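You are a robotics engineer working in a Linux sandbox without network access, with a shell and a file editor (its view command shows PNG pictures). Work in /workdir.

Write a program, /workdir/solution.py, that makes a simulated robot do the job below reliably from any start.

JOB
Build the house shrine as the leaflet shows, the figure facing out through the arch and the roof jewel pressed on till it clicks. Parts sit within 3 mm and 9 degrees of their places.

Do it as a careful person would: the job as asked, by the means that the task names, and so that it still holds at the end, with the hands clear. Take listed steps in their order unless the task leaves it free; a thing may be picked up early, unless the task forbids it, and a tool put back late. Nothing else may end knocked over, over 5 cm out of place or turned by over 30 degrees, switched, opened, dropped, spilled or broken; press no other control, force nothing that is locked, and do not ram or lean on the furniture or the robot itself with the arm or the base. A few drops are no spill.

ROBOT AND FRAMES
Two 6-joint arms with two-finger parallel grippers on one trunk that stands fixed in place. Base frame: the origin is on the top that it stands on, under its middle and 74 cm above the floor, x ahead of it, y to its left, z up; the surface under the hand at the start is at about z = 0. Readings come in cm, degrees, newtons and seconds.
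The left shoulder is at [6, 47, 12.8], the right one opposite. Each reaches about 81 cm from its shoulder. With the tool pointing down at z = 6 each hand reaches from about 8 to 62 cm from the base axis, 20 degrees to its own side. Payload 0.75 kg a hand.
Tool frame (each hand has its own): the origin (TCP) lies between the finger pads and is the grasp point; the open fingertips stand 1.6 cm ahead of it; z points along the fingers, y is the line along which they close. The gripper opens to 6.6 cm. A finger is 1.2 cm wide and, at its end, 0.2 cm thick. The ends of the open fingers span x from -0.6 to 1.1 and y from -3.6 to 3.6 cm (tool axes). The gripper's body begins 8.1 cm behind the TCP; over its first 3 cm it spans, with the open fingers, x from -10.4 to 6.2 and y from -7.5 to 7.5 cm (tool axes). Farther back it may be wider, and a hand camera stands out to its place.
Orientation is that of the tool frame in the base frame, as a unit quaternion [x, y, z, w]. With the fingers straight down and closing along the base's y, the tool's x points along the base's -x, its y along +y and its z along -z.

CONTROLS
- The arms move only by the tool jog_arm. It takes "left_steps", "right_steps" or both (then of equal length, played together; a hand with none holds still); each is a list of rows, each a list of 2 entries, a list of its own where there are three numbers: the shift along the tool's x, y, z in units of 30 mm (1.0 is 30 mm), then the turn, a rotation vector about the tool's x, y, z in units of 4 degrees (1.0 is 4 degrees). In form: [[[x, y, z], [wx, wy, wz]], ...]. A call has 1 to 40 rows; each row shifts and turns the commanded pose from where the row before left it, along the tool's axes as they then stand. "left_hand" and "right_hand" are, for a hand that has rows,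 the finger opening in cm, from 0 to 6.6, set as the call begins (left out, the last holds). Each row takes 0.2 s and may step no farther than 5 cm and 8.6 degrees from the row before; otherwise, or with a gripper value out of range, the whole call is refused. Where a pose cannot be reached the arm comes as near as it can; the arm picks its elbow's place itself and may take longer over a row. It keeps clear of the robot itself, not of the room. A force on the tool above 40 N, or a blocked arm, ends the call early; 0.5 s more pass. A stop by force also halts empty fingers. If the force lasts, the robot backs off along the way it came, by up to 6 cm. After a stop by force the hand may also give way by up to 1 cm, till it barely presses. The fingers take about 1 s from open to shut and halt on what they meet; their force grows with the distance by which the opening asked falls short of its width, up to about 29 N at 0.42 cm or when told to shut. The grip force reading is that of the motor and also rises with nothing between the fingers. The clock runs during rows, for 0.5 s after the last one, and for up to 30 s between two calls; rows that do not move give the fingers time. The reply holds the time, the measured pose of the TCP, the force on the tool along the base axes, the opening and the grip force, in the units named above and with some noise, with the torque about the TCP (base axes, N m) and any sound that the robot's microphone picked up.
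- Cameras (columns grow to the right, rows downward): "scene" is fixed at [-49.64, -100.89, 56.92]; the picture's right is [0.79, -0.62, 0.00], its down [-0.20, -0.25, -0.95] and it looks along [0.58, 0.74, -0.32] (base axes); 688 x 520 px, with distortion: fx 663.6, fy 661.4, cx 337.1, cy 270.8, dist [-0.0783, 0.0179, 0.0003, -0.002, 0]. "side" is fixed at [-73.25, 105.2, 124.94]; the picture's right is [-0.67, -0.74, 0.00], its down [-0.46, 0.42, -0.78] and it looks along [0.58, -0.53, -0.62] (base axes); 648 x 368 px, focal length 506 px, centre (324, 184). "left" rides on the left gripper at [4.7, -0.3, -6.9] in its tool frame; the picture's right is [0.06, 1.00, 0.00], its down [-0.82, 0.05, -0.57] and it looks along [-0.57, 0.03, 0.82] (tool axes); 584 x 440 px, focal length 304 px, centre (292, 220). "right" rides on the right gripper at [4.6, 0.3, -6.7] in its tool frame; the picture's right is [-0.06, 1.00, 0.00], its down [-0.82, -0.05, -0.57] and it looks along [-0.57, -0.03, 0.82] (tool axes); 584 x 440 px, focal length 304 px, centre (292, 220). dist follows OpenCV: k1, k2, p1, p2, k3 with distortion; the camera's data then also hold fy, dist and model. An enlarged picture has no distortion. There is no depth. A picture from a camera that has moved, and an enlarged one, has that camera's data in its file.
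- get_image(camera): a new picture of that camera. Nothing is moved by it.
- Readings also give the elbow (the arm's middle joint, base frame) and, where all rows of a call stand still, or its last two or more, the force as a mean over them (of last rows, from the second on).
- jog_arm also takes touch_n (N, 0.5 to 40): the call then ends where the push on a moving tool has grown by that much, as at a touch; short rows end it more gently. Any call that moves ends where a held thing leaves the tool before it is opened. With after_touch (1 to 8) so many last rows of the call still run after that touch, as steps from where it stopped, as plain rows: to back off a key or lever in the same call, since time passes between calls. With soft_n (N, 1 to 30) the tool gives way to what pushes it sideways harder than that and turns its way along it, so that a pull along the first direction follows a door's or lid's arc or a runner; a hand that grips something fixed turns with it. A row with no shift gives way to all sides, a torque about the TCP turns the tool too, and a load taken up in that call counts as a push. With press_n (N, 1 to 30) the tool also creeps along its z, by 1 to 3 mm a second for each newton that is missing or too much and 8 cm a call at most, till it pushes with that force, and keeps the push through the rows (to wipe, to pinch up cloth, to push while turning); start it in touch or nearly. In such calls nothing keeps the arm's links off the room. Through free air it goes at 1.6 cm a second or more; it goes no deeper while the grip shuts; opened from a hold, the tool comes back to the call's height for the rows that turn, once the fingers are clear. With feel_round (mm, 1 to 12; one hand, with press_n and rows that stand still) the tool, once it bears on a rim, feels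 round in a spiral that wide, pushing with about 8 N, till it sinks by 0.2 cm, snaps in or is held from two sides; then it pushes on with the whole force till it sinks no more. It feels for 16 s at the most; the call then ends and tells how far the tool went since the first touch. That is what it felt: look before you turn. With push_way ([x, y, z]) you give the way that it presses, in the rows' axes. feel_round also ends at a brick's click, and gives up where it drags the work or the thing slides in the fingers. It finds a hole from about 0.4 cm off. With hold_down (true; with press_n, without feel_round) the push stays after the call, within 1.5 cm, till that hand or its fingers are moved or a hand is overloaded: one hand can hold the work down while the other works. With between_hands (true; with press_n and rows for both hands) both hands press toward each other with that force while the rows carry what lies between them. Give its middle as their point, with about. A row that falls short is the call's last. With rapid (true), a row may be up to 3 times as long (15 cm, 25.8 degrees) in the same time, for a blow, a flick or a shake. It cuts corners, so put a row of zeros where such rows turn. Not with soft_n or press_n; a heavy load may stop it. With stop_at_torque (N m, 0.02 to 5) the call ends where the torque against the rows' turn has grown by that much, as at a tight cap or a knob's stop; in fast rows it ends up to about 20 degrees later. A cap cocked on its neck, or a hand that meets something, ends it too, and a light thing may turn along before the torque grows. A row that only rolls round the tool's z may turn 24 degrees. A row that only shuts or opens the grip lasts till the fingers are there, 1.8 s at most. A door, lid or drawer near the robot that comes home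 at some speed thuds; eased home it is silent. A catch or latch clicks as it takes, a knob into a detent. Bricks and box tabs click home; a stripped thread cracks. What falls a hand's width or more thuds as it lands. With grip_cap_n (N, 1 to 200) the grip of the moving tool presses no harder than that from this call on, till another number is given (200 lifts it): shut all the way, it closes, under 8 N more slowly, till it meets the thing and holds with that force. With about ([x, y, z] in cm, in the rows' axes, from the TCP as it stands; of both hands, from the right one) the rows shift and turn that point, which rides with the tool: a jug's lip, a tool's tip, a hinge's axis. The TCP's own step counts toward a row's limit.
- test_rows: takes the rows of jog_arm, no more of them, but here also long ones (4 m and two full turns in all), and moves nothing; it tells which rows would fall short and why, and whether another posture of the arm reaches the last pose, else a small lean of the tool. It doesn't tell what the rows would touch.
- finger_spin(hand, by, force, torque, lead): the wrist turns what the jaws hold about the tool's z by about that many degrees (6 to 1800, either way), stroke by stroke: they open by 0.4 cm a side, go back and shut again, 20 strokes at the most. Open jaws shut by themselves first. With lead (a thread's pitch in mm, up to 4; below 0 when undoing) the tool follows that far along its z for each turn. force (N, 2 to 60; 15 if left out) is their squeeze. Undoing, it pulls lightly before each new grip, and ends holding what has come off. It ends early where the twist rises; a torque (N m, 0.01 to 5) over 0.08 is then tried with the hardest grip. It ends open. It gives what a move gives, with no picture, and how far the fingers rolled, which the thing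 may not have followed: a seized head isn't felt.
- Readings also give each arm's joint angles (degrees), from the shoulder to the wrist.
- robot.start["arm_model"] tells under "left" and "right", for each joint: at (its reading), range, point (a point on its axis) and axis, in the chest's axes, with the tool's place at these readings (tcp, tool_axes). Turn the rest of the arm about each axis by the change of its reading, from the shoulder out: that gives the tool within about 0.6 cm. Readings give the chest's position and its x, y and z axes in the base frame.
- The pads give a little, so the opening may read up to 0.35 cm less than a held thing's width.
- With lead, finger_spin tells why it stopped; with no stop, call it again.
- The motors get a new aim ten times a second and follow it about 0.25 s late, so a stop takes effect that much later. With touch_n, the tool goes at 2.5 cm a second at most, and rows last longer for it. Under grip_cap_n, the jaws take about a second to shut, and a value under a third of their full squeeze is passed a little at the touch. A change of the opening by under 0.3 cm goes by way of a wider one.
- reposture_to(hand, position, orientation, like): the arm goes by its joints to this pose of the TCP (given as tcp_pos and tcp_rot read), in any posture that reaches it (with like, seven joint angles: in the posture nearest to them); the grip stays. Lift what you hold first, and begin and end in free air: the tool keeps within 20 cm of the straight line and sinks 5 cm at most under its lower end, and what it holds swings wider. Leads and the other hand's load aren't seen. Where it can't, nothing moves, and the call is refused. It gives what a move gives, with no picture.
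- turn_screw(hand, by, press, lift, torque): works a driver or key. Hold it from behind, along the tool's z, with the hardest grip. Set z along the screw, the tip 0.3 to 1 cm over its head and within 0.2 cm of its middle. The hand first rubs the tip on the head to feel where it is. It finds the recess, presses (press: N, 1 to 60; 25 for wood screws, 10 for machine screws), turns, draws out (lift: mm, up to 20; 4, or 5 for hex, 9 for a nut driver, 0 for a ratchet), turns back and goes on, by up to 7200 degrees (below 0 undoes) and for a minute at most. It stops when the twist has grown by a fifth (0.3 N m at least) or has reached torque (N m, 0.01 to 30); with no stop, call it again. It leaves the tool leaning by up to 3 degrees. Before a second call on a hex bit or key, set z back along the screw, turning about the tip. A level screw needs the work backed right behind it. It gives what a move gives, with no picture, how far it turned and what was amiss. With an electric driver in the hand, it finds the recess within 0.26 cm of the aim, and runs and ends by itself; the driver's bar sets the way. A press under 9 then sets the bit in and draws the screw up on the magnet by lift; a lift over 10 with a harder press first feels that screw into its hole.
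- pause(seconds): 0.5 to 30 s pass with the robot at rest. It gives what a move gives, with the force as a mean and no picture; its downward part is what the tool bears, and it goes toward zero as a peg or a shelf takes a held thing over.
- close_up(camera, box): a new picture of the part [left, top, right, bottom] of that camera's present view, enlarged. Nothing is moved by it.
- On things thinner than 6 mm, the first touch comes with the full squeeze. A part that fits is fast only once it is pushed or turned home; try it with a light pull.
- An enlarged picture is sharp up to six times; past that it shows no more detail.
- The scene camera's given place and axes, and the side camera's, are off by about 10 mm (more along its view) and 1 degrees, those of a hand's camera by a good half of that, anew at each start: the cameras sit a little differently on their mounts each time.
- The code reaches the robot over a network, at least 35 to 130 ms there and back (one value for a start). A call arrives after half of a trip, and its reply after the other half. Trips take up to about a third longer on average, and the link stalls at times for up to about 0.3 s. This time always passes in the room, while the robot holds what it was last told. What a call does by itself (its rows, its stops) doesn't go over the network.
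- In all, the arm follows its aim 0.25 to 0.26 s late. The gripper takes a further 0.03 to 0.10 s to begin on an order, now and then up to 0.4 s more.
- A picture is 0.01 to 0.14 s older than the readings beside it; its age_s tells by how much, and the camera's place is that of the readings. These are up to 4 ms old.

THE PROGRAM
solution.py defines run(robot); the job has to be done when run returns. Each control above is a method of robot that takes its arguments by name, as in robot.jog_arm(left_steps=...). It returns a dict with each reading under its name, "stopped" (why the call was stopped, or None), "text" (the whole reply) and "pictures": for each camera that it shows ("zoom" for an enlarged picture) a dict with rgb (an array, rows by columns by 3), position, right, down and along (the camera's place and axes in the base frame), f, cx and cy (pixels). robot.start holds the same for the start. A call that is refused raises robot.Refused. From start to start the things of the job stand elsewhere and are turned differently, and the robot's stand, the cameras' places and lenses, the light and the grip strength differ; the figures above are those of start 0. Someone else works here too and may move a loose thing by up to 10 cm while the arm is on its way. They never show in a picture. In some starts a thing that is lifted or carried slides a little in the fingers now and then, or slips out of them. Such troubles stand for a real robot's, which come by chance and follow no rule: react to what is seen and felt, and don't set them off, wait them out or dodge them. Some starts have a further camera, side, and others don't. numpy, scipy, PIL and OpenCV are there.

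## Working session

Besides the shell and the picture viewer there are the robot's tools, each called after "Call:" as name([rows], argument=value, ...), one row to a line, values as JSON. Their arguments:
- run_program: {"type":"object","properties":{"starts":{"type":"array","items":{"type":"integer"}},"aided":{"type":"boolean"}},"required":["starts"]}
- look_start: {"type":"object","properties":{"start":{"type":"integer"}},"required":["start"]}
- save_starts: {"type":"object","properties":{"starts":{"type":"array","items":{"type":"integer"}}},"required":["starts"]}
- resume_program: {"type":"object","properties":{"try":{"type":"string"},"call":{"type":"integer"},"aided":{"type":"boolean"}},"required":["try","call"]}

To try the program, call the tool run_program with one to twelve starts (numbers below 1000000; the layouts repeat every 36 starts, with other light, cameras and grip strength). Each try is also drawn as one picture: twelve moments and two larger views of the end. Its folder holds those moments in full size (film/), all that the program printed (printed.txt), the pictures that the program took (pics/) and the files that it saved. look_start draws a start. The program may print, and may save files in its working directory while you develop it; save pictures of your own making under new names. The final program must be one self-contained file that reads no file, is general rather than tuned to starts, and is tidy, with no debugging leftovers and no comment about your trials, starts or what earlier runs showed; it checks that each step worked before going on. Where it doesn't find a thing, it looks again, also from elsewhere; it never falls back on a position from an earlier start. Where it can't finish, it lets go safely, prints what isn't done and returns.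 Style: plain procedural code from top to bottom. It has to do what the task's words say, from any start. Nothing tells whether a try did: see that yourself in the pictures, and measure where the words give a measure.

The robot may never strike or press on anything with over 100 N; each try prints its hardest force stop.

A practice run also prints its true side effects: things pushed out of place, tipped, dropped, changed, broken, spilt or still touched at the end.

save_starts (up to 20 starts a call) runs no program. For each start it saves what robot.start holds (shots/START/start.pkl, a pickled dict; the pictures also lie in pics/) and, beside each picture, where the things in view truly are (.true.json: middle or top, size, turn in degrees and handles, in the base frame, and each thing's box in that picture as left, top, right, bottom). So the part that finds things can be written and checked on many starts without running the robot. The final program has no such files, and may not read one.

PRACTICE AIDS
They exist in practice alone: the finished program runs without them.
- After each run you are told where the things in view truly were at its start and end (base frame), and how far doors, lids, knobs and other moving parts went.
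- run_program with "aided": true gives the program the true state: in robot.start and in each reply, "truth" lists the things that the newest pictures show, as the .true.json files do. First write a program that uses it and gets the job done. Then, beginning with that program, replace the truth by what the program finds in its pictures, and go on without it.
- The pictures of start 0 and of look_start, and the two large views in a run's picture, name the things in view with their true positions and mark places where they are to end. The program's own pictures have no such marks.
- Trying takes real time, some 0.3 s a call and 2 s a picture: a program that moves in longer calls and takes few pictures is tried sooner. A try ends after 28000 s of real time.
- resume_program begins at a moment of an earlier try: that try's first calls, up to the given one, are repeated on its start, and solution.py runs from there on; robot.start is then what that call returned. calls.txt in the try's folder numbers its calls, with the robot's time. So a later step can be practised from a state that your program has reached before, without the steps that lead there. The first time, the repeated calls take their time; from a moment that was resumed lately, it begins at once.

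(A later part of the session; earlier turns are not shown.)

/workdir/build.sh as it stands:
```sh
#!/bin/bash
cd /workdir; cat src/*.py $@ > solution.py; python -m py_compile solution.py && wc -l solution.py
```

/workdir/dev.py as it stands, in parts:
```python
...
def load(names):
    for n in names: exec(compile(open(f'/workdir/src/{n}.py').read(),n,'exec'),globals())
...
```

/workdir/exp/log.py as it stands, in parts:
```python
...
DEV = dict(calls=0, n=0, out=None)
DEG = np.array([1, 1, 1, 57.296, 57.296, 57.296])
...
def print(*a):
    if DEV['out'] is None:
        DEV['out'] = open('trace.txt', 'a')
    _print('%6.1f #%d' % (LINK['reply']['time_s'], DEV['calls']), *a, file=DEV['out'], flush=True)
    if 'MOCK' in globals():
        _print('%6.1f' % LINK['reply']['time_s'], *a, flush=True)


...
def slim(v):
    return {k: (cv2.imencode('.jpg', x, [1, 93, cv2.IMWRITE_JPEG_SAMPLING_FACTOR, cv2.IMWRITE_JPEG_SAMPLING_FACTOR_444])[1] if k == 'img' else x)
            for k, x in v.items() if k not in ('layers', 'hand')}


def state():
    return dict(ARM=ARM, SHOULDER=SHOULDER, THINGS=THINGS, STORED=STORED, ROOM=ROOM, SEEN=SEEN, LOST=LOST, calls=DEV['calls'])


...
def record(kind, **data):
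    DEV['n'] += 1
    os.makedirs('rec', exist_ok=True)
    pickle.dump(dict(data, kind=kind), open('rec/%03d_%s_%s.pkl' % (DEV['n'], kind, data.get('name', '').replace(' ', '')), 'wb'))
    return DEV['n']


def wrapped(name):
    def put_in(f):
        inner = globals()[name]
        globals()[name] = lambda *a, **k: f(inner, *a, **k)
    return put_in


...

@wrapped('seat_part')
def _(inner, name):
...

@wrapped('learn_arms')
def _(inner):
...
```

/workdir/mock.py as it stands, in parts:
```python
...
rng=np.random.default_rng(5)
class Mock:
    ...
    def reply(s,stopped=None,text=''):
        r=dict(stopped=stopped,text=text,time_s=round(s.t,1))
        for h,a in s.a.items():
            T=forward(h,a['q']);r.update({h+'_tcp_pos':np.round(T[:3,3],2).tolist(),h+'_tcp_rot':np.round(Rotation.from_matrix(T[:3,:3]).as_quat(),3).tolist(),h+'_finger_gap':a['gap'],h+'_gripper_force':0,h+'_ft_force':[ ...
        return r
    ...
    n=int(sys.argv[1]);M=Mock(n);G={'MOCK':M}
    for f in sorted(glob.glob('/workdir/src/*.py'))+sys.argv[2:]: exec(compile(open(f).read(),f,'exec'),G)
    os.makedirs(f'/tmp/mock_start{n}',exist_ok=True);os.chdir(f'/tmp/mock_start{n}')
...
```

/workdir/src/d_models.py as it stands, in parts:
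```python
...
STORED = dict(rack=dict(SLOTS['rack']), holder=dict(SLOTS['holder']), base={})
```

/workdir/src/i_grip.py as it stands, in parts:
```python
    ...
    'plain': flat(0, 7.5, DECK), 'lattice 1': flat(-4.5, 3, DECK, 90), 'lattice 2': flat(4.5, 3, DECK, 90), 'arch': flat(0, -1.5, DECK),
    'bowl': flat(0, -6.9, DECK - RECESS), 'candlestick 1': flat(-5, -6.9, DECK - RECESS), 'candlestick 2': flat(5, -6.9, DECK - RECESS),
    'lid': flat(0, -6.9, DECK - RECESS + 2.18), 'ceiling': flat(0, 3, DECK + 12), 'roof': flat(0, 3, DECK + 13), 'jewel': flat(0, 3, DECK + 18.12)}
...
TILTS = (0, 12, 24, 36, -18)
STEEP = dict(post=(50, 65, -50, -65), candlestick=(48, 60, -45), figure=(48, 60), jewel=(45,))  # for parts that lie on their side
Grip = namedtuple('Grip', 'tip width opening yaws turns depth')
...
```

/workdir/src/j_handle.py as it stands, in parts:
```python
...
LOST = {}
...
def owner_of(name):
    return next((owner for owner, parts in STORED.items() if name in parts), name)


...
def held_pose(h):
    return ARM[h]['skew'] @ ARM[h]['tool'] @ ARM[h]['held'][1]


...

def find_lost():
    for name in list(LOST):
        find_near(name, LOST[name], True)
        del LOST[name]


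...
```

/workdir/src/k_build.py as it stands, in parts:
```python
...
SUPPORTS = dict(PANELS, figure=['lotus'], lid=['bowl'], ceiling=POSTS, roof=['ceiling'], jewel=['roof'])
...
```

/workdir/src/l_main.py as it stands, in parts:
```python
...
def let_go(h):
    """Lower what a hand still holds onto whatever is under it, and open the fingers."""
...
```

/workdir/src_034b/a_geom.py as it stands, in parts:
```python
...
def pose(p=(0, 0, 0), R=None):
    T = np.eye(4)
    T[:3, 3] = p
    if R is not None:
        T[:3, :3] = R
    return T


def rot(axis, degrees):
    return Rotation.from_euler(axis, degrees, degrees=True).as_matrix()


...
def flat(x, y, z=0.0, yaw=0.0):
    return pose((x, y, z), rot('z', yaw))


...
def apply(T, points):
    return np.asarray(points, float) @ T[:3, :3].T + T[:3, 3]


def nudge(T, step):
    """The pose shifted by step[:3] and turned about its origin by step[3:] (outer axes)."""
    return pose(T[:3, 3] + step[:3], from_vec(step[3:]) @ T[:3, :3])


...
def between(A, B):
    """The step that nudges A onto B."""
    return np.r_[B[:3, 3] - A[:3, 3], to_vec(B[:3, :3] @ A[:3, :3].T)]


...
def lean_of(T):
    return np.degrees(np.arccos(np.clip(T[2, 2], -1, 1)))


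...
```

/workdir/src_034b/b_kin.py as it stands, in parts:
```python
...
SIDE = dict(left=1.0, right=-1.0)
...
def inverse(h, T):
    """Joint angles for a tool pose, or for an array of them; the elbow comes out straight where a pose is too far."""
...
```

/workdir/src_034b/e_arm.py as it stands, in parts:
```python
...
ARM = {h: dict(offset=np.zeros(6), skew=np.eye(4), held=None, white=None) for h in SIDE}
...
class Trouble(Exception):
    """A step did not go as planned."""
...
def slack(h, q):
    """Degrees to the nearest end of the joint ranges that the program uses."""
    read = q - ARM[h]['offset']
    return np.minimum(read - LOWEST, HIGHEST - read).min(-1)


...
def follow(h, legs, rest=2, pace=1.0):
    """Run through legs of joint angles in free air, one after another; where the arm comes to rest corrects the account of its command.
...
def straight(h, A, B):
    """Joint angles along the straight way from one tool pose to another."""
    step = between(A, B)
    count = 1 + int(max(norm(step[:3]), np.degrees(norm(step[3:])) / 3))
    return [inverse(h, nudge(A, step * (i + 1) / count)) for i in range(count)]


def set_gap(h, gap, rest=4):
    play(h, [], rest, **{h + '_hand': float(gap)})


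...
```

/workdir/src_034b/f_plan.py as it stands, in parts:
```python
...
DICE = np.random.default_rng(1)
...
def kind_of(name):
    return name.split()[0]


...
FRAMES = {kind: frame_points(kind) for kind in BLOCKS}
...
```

```bash
cd /workdir && sed -i 's/figure=(48, 60), jewel=(45,))/figure=(48, 60, -45), jewel=(45,))/' src/i_grip.py && cat > exp/drop.py <<'EOF'


# ---- practice only: let parts fall to rehearse the recovery
START = int(re.findall(r'start(\d+)', os.getcwd())[-1])
PLANS = [
    {'halo': (0, 0), 'post 1': (2.0, 0), 'post 2': (3, 10), 'plain': (0.4, 0), 'candlestick 1': (1, 35)},
    {'lotus': (2, 10), 'figure': (1, 30), 'post 1': (3, 6), 'post 2': (0, 0), 'bowl': (2, 10), 'lid': (2, 10)},
    {'post 1': (1.2, 3), 'post 2': (4, 0), 'candlestick 1': (2, 30), 'candlestick 2': (2, 5), 'bowl': (1, 25), 'lid': (1, 25)},
]
PLAN = dict(PLANS[START % 3])
DEV.update(limit=1350, only=list(PLAN))


@wrapped('fetch')
def _(inner, name):
    h = inner(name)
    if name in PLAN:
        shift, tilt = PLAN.pop(name)
        a = DICE.uniform(0, 6.28)
        goal = nudge(ARM[h]['tool'], np.r_[shift * np.cos(a), shift * np.sin(a), -1.0 * (tilt > 20), 0, 0, 0]) @ pose(R=rot('y', -tilt))
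        if slack(h, inverse(h, goal)) > 0 and shift + tilt:
            follow(h, [straight(h, ARM[h]['tool'], goal)], 1, 0.5)
        set_gap(h, ARM[h]['gap'] + 1.0, 8)
        set_gap(h, 0, 5)
        print('DROPPED', name, held_pose(h)[:3, 3])
        DEV['score'] += 'D'
        raise Trouble('dropped for practice')
    return h


@wrapped('seat_part')
def _(inner, name):
    if name not in DEV['only'] or any(s not in STORED['base'] for s in SUPPORTS.get(name, [])):
        return
    try:
        inner(name)
    except Trouble as t:
        if 'time limit' in str(t):
            raise
        DEV['score'] += 'F'
        LOST.clear()
        for h in SIDE:
            if ARM[h]['held']:
                let_go(h)


@wrapped('tumbled')
def _(inner, views, name, place, reach):
    found = inner(views, name, place, reach)
    n = record('tumbled', name=name, views=[slim(v) for v in views], place=place, reach=reach, found=found, state=pickle.dumps(state()))
    print('  tumbled', n, name, reach, len(views), [(np.round(T[:3, 3], 1).tolist(), round(lean_of(T))) for T in found[:3]])
    return found


@wrapped('settle')
def _(inner, name, T):
    inner(name, T)
    print('  settled', name, T[:3, 3], round(lean_of(T)), owner_of(name))


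@wrapped('find_near')
def _(inner, name, place, fallen):
    if name in DEV.setdefault('gone', []):
        raise Trouble('gone')
    try:
        inner(name, place, fallen)
    except Trouble:
        DEV['gone'].append(name)
        raise
EOF
./build.sh exp/log.py exp/drop.py && cat > t2.py <<'EOF'
# mock rehearsal of the recovery: part is put lying near its place
import sys,os,pickle
sys.argv=['mock.py']
from mock import *
n=16;M=Mock(n);G={'MOCK':M}
for f in sorted(glob.glob('/workdir/src/*.py'))+['/workdir/exp/log.py']: exec(compile(open(f).read(),f,'exec'),G)
os.chdir('/tmp/mock_start16')
M.__dict__.update(pickle.load(open('mock_figure.pkl','rb')));M.start.update(M.reply())
G['DEV'].update(resume='state_figure.pkl',score='',limit=9999)
G['connect'](G['Counted'](M));G['learn_arms']()
for name,r in (('post 1',.9),('candlestick 1',1.1)):
    here=M.T[name]
    for k in range(99):
        T=flat(*(here[:2,3]+rng.normal(size=2)*3),r,rng.uniform(0,360))@pose(R=rot('y',90))
        if G['gaps'](apply(T,FRAMES[kind_of(name)]),set(G['THINGS'])-{name}).min()>1: break
    M.T[name]=T;G['THINGS'].pop(name);G['STORED']['holder'].pop(name,None);G['LOST'][name]=here[:3,3]*(1,1,0)
    t0=time.process_time();G['find_lost']();print('found',name,between(T,G['THINGS'][name])*DEG,time.process_time()-t0)
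    try: G['seat_part'](name)
    except Exception as e: print('FAILED',repr(e))
EOF
time OMP_NUM_THREADS=1 python t2.py 2>&1 | grep -v "sink\|poise" | cut -c1-200 | tail -50
```

```text
2566 solution.py
 415.4   examined post 1 [14.56 31.18  0.93] -70.2 2 share 0.83 suits 0.77
found post 1 [ -0.43  14.25   0.05 -73.31  81.28 101.25] 8.282949139
 415.4 ===== post 1
 426.2   sight 2 post 1 left True share 0.83 suits 0.71 [ 0.04 -0.12  0.08  0.01  0.    0.02]
   [mock] grasp post 4 [-0.34 -0.    0.31]
 432.6   grasped post 1 left gap 1.7 0 tilt 36
 446.6   gauge 3 post 1 +- OK 0.90 [0.87 0.95] moved [ 0.02 -0.11  0.01 -0.08 -0.17 -0.23] off [-0.97  0.03  3.21 -0.73 -0.35 -0.21] sd [0.29 0.74 0.86]
 456.6   gauge 4 post 1 +++ OK 0.85 [0.86 0.76 0.96] moved [-0.02  0.01  0.01 -0.05  0.08  0.12] off [-0.01 -0.03  1.96  0.13  0.08  0.13] sd [0.16 0.21 0.17]
 467.6   gauge 5 post 1 ++ OK 0.83 [0.77 0.93] moved [ 0.01 -0.01  0.   -0.   -0.01  0.04] off [0.03 0.02 0.   0.07 0.02 0.01] sd [0.27 0.3  0.21]
 467.6   >> insert True
   [mock] release post 4 [-0.03 -0.03  0.   -0.04 -0.04  0.14]
 472.4   gauge 6 post 1 +- OK 0.77 [0.77] moved [-0.    0.    0.    0.    0.05  0.13] off [-0.    0.    0.    0.    0.05  0.13] sd [0.54 0.45 0.72]
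 472.4   >> confirm True
 472.4 CHECKPOINT post 1 cpu 14
 491.2   examined candlestick 1 [ 29.87 -48.22   1.  ] -121.9 2 share 0.87 suits 0.76
found candlestick 1 [ -0.05  -0.04  -0.1  -47.62  55.07   0.08] 4.7737094120000005
 491.2 ===== candlestick 1
 501.0   sight 8 candlestick 1 right True share 0.90 suits 0.82 [-0.05  0.02  0.03 -0.01 -0.01 -0.04]
   [mock] grasp candlestick 1 [ 0.36 -0.03  0.35]
 508.6   grasped candlestick 1 right gap 0.88 0 tilt 42
   [mock] put down candlestick 1 [ 23.9  -38.04   0.  ]
 547.2 candlestick 1 peak 0.70 [ 24. -38.]
 555.0   examined candlestick 1 [ 23.87 -38.03  -0.01] -0.0 2 share 0.92 suits 0.76
 564.6   sight 10 candlestick 1 right True share 0.96 suits 0.76 [ 0.05 -0.06 -0.05 -0.06 -0.17 -0.01]
   [mock] grasp candlestick 1 [-0.03  0.11  0.18]
 572.2   grasped candlestick 1 right gap 0.88 0 tilt 12
 584.6   gauge 11 candlestick 1 ++ OK 0.92 [0.9  0.94] moved [ 0.    0.05 -0.07 -0.17  0.07 -0.06] off [ 0.18  0.25  2.9   0.41 -0.47 -0.  ] sd [0.16 0.21 0.25]
 596.6   gauge 12 candlestick 1 +++ OK 0.93 [0.89 0.95 0.95] moved [ 0.    0.01 -0.    0.03 -0.04  0.01] off [ 0.01 -0.01  1.61  0.34 -0.31  0.  ] sd [0.13 0.13 0.15]
 606.0   gauge 13 candlestick 1 ++ OK 0.94 [0.95 0.93] moved [ 0.   -0.01  0.   -0.03  0.01  0.02] off [-0.12 -0.13  0.   -1.04  0.81 -0.  ] sd [0.17 0.18 0.18]
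 606.0   >> insert True
   [mock] release candlestick 1 [ 0.09  0.15 -0.    1.15 -0.63 -0.  ]
 610.6   gauge 14 candlestick 1 ++ OK 0.95 [0.95 0.94] moved [-0.    0.   -0.   -0.02 -0.02 -0.  ] off [-0.    0.   -0.   -0.02 -0.02 -0.  ] sd [0.2  0.19 0.24]
 610.6   >> confirm True
 610.6 CHECKPOINT candlestick 1 cpu 27
real	0m27.582s
user	0m26.571s
sys	0m0.779s
```

Call:
run_program(starts=[3025,3027,3028,3030,3032,3036,3041,3053])

```text
start 3025: the program ran to its end; ended at 1259 s after 747 calls; force stops 0; side effects: none; picture: runs/035_start3025/film.png
truly, at the start (base frame, cm): shrine base middle [20.9, 1.5, 1.7], turned -65.0 degrees; lotus seat middle [41.6, -3.6, 1.3], turned 179.0 degrees; robed figure middle [35.2, -31.9, 3.7], turned 47.0 degrees; leaf halo middle [43.7, -42.3, 6.6], turned 1.0 degrees; lattice panel middle [43.5, -24.6, 6.5], turned 1.0 degrees; arch panel middle [43.6, -29.0, 6.5], turned 1.0 degrees; lattice panel middle [43.6, -33.4, 6.5], turned 1.0 degrees; plain panel middle [43.7, -37.8, 6.5], turned 1.0 degrees; grooved post middle [25.4, 36.3, 8.0], turned -108.0 degrees; grooved post middle [23.9, 31.5, 8.0], turned -108.0 degrees; grooved post middle [22.3, 26.8, 8.0], turned -108.0 degrees; grooved post middle [20.7, 22.0, 8.0], turned -108.0 degrees; ceiling board middle [43.7, 16.1, 1.2], turned -95.0 degrees; shrine roof middle [49.6, 39.5, 3.0], turned 60.0 degrees; candlestick middle [43.1, -14.8, 3.2], turned -55.0 degrees; candlestick middle [32.0, -23.4, 3.2], turned -86.0 degrees
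truly, at the end (base frame, cm): shrine base middle [19.7, -6.4, 1.7], turned -54.0 degrees; lotus seat middle [21.9, -4.8, 3.7], turned -146.0 degrees; robed figure middle [21.9, -4.8, 7.8], turned -58.0 degrees; leaf halo middle [43.7, -42.3, 6.6], turned 1.0 degrees; lattice panel middle [43.5, -24.6, 6.5], turned 1.0 degrees; arch panel middle [43.6, -29.0, 6.5], turned 1.0 degrees; lattice panel middle [43.6, -33.4, 6.5], turned 1.0 degrees; plain panel middle [43.7, -37.8, 6.5], turned 1.0 degrees; grooved post middle [23.1, 1.6, 8.4], turned 36.0 degrees; grooved post middle [28.4, -5.7, 8.4], turned 126.0 degrees; grooved post middle [22.2, 26.8, 8.0], turned -108.0 degrees; grooved post middle [20.7, 22.1, 8.0], turned -108.0 degrees; ceiling board middle [43.7, 16.1, 1.2], turned -95.0 degrees; shrine roof middle [49.6, 39.5, 3.0], turned 60.0 degrees; candlestick middle [43.1, -14.8, 3.2], turned -55.0 degrees; candlestick middle [32.0, -23.4, 3.2], turned -86.0 degrees
built 4 False  loD. fiD. po~D. poD. boDF cpu 144 MB 538

start 3027: the program ran to its end; ended at 1023 s after 612 calls; force stops 0; side effects: none; picture: runs/035_start3027/film.png
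truly, at the start (base frame, cm): shrine base middle [35.2, 2.1, 1.7], turned -90.0 degrees; lotus seat middle [9.2, -10.7, 1.3], turned -147.0 degrees; robed figure middle [49.5, -26.9, 3.7], turned 51.0 degrees; leaf halo middle [41.2, -31.4, 6.6], turned 2.0 degrees; lattice panel middle [40.7, -13.7, 6.5], turned 2.0 degrees; arch panel middle [40.8, -18.1, 6.5], turned 2.0 degrees; lattice panel middle [41.0, -22.5, 6.5], turned 2.0 degrees; plain panel middle [41.1, -26.9, 6.5], turned 2.0 degrees; grooved post middle [17.0, 30.4, 8.0], turned -71.0 degrees; grooved post middle [18.6, 25.7, 8.0], turned -71.0 degrees; grooved post middle [20.2, 20.9, 8.0], turned -71.0 degrees; grooved post middle [21.8, 16.2, 8.0], turned -71.0 degrees; ceiling board middle [41.9, 20.4, 1.2], turned -94.0 degrees; shrine roof middle [52.8, 40.2, 3.0], turned -174.0 degrees; candlestick middle [33.6, -45.4, 3.2], turned -80.0 degrees; candlestick middle [48.3, -2.8, 3.2], turned 137.0 degrees
truly, at the end (base frame, cm): shrine base middle [23.5, -2.6, 1.7], turned -79.0 degrees; lotus seat middle [9.2, -10.7, 1.3], turned -147.0 degrees; robed figure middle [49.5, -26.9, 3.7], turned 51.0 degrees; leaf halo middle [34.8, -28.0, 2.3], turned 49.0 degrees; lattice panel middle [40.6, -13.6, 6.5], turned 1.0 degrees; arch panel middle [40.7, -18.2, 6.5], turned 1.0 degrees; lattice panel middle [40.8, -22.4, 6.5], turned 1.0 degrees; plain panel middle [36.4, -33.5, 2.2], turned -18.0 degrees; grooved post middle [30.0, 3.3, 8.4], turned -169.0 degrees; grooved post middle [32.0, -5.7, 8.4], turned -78.0 degrees; grooved post middle [20.1, 21.2, 8.0], turned -71.0 degrees; grooved post middle [21.7, 16.4, 8.0], turned -71.0 degrees; ceiling board middle [41.9, 20.4, 1.2],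 turned -94.0 degrees; shrine roof middle [52.8, 40.2, 3.0], turned -174.0 degrees; candlestick middle [33.6, -45.4, 3.2], turned -80.0 degrees; candlestick middle [52.0, -3.3, 1.1], turned 87.0 degrees
built 2 False  haDF poD. poD. plDF caDF cpu 109 MB 453

start 3028: the program ran to its end; ended at 1437 s after 786 calls; force stops 0; side effects: none; picture: runs/035_start3028/film.png
truly, at the start (base frame, cm): shrine base middle [36.1, 11.2, 1.7], turned -88.0 degrees; lotus seat middle [13.5, 11.7, 1.3], turned -111.0 degrees; robed figure middle [38.0, -1.7, 3.7], turned 22.0 degrees; leaf halo middle [41.7, -31.8, 6.6], turned 19.0 degrees; lattice panel middle [36.0, -15.0, 6.5], turned 19.0 degrees; arch panel middle [37.4, -19.2, 6.5], turned 19.0 degrees; lattice panel middle [38.8, -23.3, 6.5], turned 19.0 degrees; plain panel middle [40.3, -27.5, 6.5], turned 19.0 degrees; grooved post middle [19.2, 47.0, 8.0], turned -96.0 degrees; grooved post middle [18.6, 42.1, 8.0], turned -96.0 degrees; grooved post middle [18.1, 37.1, 8.0], turned -96.0 degrees; grooved post middle [17.5, 32.1, 8.0], turned -96.0 degrees; ceiling board middle [31.8, 30.9, 1.2], turned -92.0 degrees; shrine roof middle [34.8, 51.5, 3.0], turned 93.0 degrees; candlestick middle [15.9, -4.1, 3.2], turned -66.0 degrees; candlestick middle [6.6, -9.8, 3.2], turned -98.0 degrees
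truly, at the end (base frame, cm): shrine base middle [30.5, -0.5, 1.7], turned -77.0 degrees; lotus seat middle [33.1, 0.1, 3.7], turned 12.0 degrees; robed figure middle [52.8, -18.6, 1.2], turned -38.0 degrees; leaf halo middle [41.7, -31.8, 6.6], turned 19.0 degrees; lattice panel middle [36.0, -15.0, 6.5], turned 19.0 degrees; arch panel middle [37.4, -19.2, 6.5], turned 19.0 degrees; lattice panel middle [38.8, -23.3, 6.5], turned 19.0 degrees; plain panel middle [40.3, -27.5, 6.5], turned 19.0 degrees; grooved post middle [19.2, 47.0, 8.0], turned -96.0 degrees; grooved post middle [18.6, 42.1, 8.0], turned -96.0 degrees; grooved post middle [18.1, 37.1, 8.0], turned -96.0 degrees; grooved post middle [17.5, 32.1, 8.0], turned -96.0 degrees; ceiling board middle [31.8, 30.9, 1.2], turned -92.0 degrees; shrine roof middle [34.8, 51.5, 3.0], turned 93.0 degrees; candlestick middle [15.9, -4.1, 3.2], turned -66.0 degrees; candlestick middle [6.6, -9.8, 3.2], turned -98.0 degrees
built 1 False  loD. fiDF cpu 242 MB 494

start 3030: the program ran to its end; ended at 931 s after 567 calls; force stops 0; side effects: none; picture: runs/035_start3030/film.png
truly, at the start (base frame, cm): shrine base middle [34.5, -1.8, 1.7], turned -98.0 degrees; lotus seat middle [16.7, 1.3, 1.3], turned -63.0 degrees; robed figure middle [46.3, -16.4, 3.7], turned 71.0 degrees; leaf halo middle [33.3, -42.5, 6.6], turned 7.0 degrees; lattice panel middle [31.1, -24.9, 6.5], turned 7.0 degrees; arch panel middle [31.7, -29.3, 6.5], turned 7.0 degrees; lattice panel middle [32.2, -33.7, 6.5], turned 7.0 degrees; plain panel middle [32.8, -38.0, 6.5], turned 7.0 degrees; grooved post middle [28.5, 32.9, 8.0], turned -98.0 degrees; grooved post middle [27.7, 28.0, 8.0], turned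 -98.0 degrees; grooved post middle [27.0, 23.0, 8.0], turned -98.0 degrees; grooved post middle [26.3, 18.1, 8.0], turned -98.0 degrees; ceiling board middle [44.4, 16.3, 1.2], turned -92.0 degrees; shrine roof middle [46.5, 37.8, 3.0], turned -72.0 degrees; candlestick middle [44.2, -40.8, 3.2], turned -153.0 degrees; candlestick middle [17.3, -13.4, 3.2], turned -91.0 degrees
truly, at the end (base frame, cm): shrine base middle [20.4, -3.4, 1.7], turned -87.0 degrees; lotus seat middle [15.0, 27.7, 1.3], turned -90.0 degrees; robed figure middle [46.3, -16.4, 3.7], turned 71.0 degrees; leaf halo middle [40.3, -37.7, 1.2], turned -26.0 degrees; lattice panel middle [31.1, -25.2, 6.5], turned 7.0 degrees; arch panel middle [31.6, -29.3, 6.5], turned 7.0 degrees; lattice panel middle [32.1, -33.6, 6.5], turned 7.0 degrees; plain panel middle [32.6, -37.9, 6.5], turned 7.0 degrees; grooved post middle [28.5, 33.0, 8.0], turned -98.0 degrees; grooved post middle [27.7, 28.0, 8.0], turned -98.0 degrees; grooved post middle [30.7, 15.7, 0.9], turned 142.0 degrees; grooved post middle [27.6, 1.5, 8.4], turned 93.0 degrees; ceiling board middle [44.4, 16.3, 1.2], turned -92.0 degrees; shrine roof middle [46.5, 37.8, 3.0], turned -72.0 degrees; candlestick middle [44.2, -40.8, 3.2], turned -153.0 degrees; candlestick middle [13.3, 1.2, 5.0], turned -46.0 degrees
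built 2 False  haDF poD. poDF caD. cpu 99 MB 451

start 3032: the program ran to its end; ended at 1248 s after 733 calls; force stops 0; side effects: none; picture: runs/035_start3032/film.png
truly, at the start (base frame, cm): shrine base middle [39.6, 1.1, 1.7], turned -91.0 degrees; lotus seat middle [22.6, 3.5, 1.3], turned 163.0 degrees; robed figure middle [29.3, -22.0, 3.7], turned -139.0 degrees; leaf halo middle [40.1, -38.6, 6.6], turned -6.0 degrees; lattice panel middle [41.9, -21.0, 6.5], turned -6.0 degrees; arch panel middle [41.4, -25.3, 6.5], turned -6.0 degrees; lattice panel middle [41.0, -29.7, 6.5], turned -6.0 degrees; plain panel middle [40.5, -34.1, 6.5], turned -6.0 degrees; grooved post middle [21.4, 33.9, 8.0], turned -74.0 degrees; grooved post middle [22.7, 29.1, 8.0], turned -74.0 degrees; grooved post middle [24.1, 24.3, 8.0], turned -74.0 degrees; grooved post middle [25.5, 19.4, 8.0], turned -74.0 degrees; ceiling board middle [40.3, 18.0, 1.2], turned -99.0 degrees; shrine roof middle [51.1, 39.0, 3.0], turned 30.0 degrees; candlestick middle [38.8, -14.4, 3.2], turned -102.0 degrees; candlestick middle [25.8, -13.7, 3.2], turned -38.0 degrees
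truly, at the end (base frame, cm): shrine base middle [22.8, -3.1, 1.7], turned -80.0 degrees; lotus seat middle [15.3, 15.6, 1.3], turned 91.0 degrees; robed figure middle [29.3, -22.0, 3.7], turned -139.0 degrees; leaf halo middle [40.1, -38.6, 6.6], turned -6.0 degrees; lattice panel middle [41.9, -21.0, 6.5], turned -6.0 degrees; arch panel middle [41.4, -25.3, 6.5], turned -6.0 degrees; lattice panel middle [41.0, -29.7, 6.5], turned -6.0 degrees; plain panel middle [40.5, -34.1, 6.5], turned -6.0 degrees; grooved post middle [29.4, 2.6, 8.4], turned -170.0 degrees; grooved post middle [19.4, 33.0, 2.9], turned 179.0 degrees; grooved post middle [24.0, 24.2, 8.0], turned -73.0 degrees; grooved post middle [25.4, 19.5, 8.0], turned -73.0 degrees; ceiling board middle [40.3, 18.0, 1.2], turned -99.0 degrees; shrine roof middle [51.1, 39.0, 3.0], turned 30.0 degrees; candlestick middle [37.0, -11.2, 1.1], turned 33.0 degrees; candlestick middle [12.2, -23.1, 1.0], turned -168.0 degrees
built 1 False  poD. poDF bo?????DF caDF caDF cpu 144 MB 511

start 3036: the program ran to its end; ended at 925 s after 560 calls; force stops 0; side effects: none; picture: runs/035_start3036/film.png
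truly, at the start (base frame, cm): shrine base middle [34.1, 1.8, 1.7], turned -93.0 degrees; lotus seat middle [25.6, -17.5, 1.3], turned 49.0 degrees; robed figure middle [49.3, -24.2, 3.7], turned 53.0 degrees; leaf halo middle [35.8, -39.0, 6.6], turned -11.0 degrees; lattice panel middle [39.1, -21.6, 6.5], turned -11.0 degrees; arch panel middle [38.3, -25.9, 6.5], turned -11.0 degrees; lattice panel middle [37.5, -30.2, 6.5], turned -11.0 degrees; plain panel middle [36.7, -34.5, 6.5], turned -11.0 degrees; grooved post middle [24.5, 34.3, 8.0], turned -109.0 degrees; grooved post middle [22.8, 29.6, 8.0], turned -109.0 degrees; grooved post middle [21.2, 24.9, 8.0], turned -109.0 degrees; grooved post middle [19.5, 20.2, 8.0], turned -109.0 degrees; ceiling board middle [39.8, 19.1, 1.2], turned -83.0 degrees; shrine roof middle [44.8, 39.3, 3.0], turned 51.0 degrees; candlestick middle [47.1, -32.0, 3.2], turned 173.0 degrees; candlestick middle [45.3, -14.2, 3.2], turned -67.0 degrees
truly, at the end (base frame, cm): shrine base middle [24.6, -2.7, 1.7], turned -71.0 degrees; lotus seat middle [25.6, -17.5, 1.3], turned 49.0 degrees; robed figure middle [49.3, -24.2, 3.7], turned 53.0 degrees; leaf halo middle [30.0, -0.9, 7.0], turned 109.0 degrees; lattice panel middle [38.9, -21.7, 6.5], turned -12.0 degrees; arch panel middle [38.1, -25.7, 6.5], turned -12.0 degrees; lattice panel middle [37.1, -30.2, 6.5], turned -12.0 degrees; plain panel middle [31.7, -0.3, 8.3], turned -70.0 degrees; grooved post middle [24.5, 34.4, 8.0], turned -110.0 degrees; grooved post middle [23.4, 31.3, 8.1], turned -110.0 degrees; grooved post middle [33.2, -4.5, 8.4], turned 19.0 degrees; grooved post middle [30.2, 4.0, 8.4], turned -69.0 degrees; ceiling board middle [39.8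, 19.1, 1.2], turned -83.0 degrees; shrine roof middle [44.8, 39.3, 3.0], turned 51.0 degrees; candlestick middle [47.1, -32.0, 3.2], turned 173.0 degrees; candlestick middle [40.5, -15.1, 1.1], turned -85.0 degrees
built 4 False  haD. poD. poD. plD. caDF cpu 99 MB 451

start 3041: the program ran to its end; ended at 1361 s after 768 calls; force stops 0; side effects: none; picture: runs/035_start3041/film.png
truly, at the start (base frame, cm): shrine base middle [31.3, 0.3, 1.7], turned -4.0 degrees; lotus seat middle [10.4, -15.5, 1.3], turned -68.0 degrees; robed figure middle [22.1, -31.9, 3.7], turned -152.0 degrees; leaf halo middle [33.3, -39.6, 6.6], turned -1.0 degrees; lattice panel middle [33.7, -21.8, 6.5], turned -1.0 degrees; arch panel middle [33.6, -26.2, 6.5], turned -1.0 degrees; lattice panel middle [33.5, -30.6, 6.5], turned -1.0 degrees; plain panel middle [33.4, -35.0, 6.5], turned -1.0 degrees; grooved post middle [21.5, 31.7, 8.0], turned -84.0 degrees; grooved post middle [22.1, 26.7, 8.0], turned -84.0 degrees; grooved post middle [22.6, 21.7, 8.0], turned -84.0 degrees; grooved post middle [23.2, 16.7, 8.0], turned -84.0 degrees; ceiling board middle [34.6, 25.0, 1.2], turned 4.0 degrees; shrine roof middle [30.4, 44.8, 3.0], turned -6.0 degrees; candlestick middle [47.4, -17.7, 3.2], turned 38.0 degrees; candlestick middle [41.9, -24.6, 3.2], turned -59.0 degrees
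truly, at the end (base frame, cm): shrine base middle [28.4, -4.7, 1.7], turned 7.0 degrees; lotus seat middle [10.4, -15.5, 1.3], turned -68.0 degrees; robed figure middle [22.1, -31.9, 3.7], turned -152.0 degrees; leaf halo middle [33.3, -39.6, 6.6], turned -1.0 degrees; lattice panel middle [33.7, -21.8, 6.5], turned -1.0 degrees; arch panel middle [33.6, -26.2, 6.5], turned -1.0 degrees; lattice panel middle [33.5, -30.6, 6.5], turned -1.0 degrees; plain panel middle [33.4, -35.0, 6.5], turned -1.0 degrees; grooved post middle [20.3, 34.7, 2.7], turned -84.0 degrees; grooved post middle [22.9, 24.7, 8.0], turned -84.0 degrees; grooved post middle [22.6, 21.3, 8.0], turned -86.0 degrees; grooved post middle [31.9, 3.3, 8.4], turned 97.0 degrees; ceiling board middle [34.6, 25.0, 1.2], turned 4.0 degrees; shrine roof middle [30.4, 44.8, 3.0], turned -6.0 degrees; candlestick middle [47.4, -17.7, 3.2], turned 38.0 degrees; candlestick middle [24.3, -12.1, 5.0], turned -49.0 degrees
built 3 False  poDF poD. boD. caD. cpu 137 MB 493

start 3053: the program ran to its end; ended at 1074 s after 608 calls; force stops 0; side effects: none; picture: runs/035_start3053/film.png
truly, at the start (base frame, cm): shrine base middle [17.9, 4.3, 1.7], turned 8.0 degrees; lotus seat middle [43.3, 0.2, 1.3], turned 63.0 degrees; robed figure middle [30.6, 6.8, 3.7], turned -122.0 degrees; leaf halo middle [38.4, -28.1, 6.6], turned 34.0 degrees; lattice panel middle [28.6, -13.3, 6.5], turned 34.0 degrees; arch panel middle [31.0, -17.0, 6.5], turned 34.0 degrees; lattice panel middle [33.4, -20.7, 6.5], turned 34.0 degrees; plain panel middle [35.9, -24.3, 6.5], turned 34.0 degrees; grooved post middle [20.6, 37.0, 8.0], turned -93.0 degrees; grooved post middle [20.4, 32.0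, 8.0], turned -93.0 degrees; grooved post middle [20.1, 27.0, 8.0], turned -93.0 degrees; grooved post middle [19.9, 22.0, 8.0], turned -93.0 degrees; ceiling board middle [38.5, 26.0, 1.2], turned 89.0 degrees; shrine roof middle [44.9, 45.6, 3.0], turned 81.0 degrees; candlestick middle [19.0, -39.5, 3.2], turned 88.0 degrees; candlestick middle [20.2, -15.7, 3.2], turned -122.0 degrees
truly, at the end (base frame, cm): shrine base middle [20.3, -1.1, 1.7], turned 31.0 degrees; lotus seat middle [43.3, 0.2, 1.3], turned 63.0 degrees; robed figure middle [30.6, 6.8, 3.7], turned -122.0 degrees; leaf halo middle [38.4, -28.1, 6.6], turned 34.0 degrees; lattice panel middle [28.6, -13.3, 6.5], turned 34.0 degrees; arch panel middle [31.0, -17.0, 6.5], turned 34.0 degrees; lattice panel middle [33.4, -20.7, 6.5], turned 34.0 degrees; plain panel middle [35.9, -24.3, 6.5], turned 34.0 degrees; grooved post middle [17.0, 43.4, 2.0], turned 88.0 degrees; grooved post middle [20.3, 7.6, 8.4], turned 30.0 degrees; grooved post middle [20.1, 27.0, 8.0], turned -92.0 degrees; grooved post middle [19.9, 22.0, 8.0], turned -92.0 degrees; ceiling board middle [38.5, 26.0, 1.2], turned 89.0 degrees; shrine roof middle [44.9, 45.6, 3.0], turned 81.0 degrees; candlestick middle [20.6, -37.1, 1.1], turned 145.0 degrees; candlestick middle [19.4, -9.5, 5.0], turned -75.0 degrees
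built 4 False  poDF poD. boD. caD. caDF liD. cpu 112 MB 456
```

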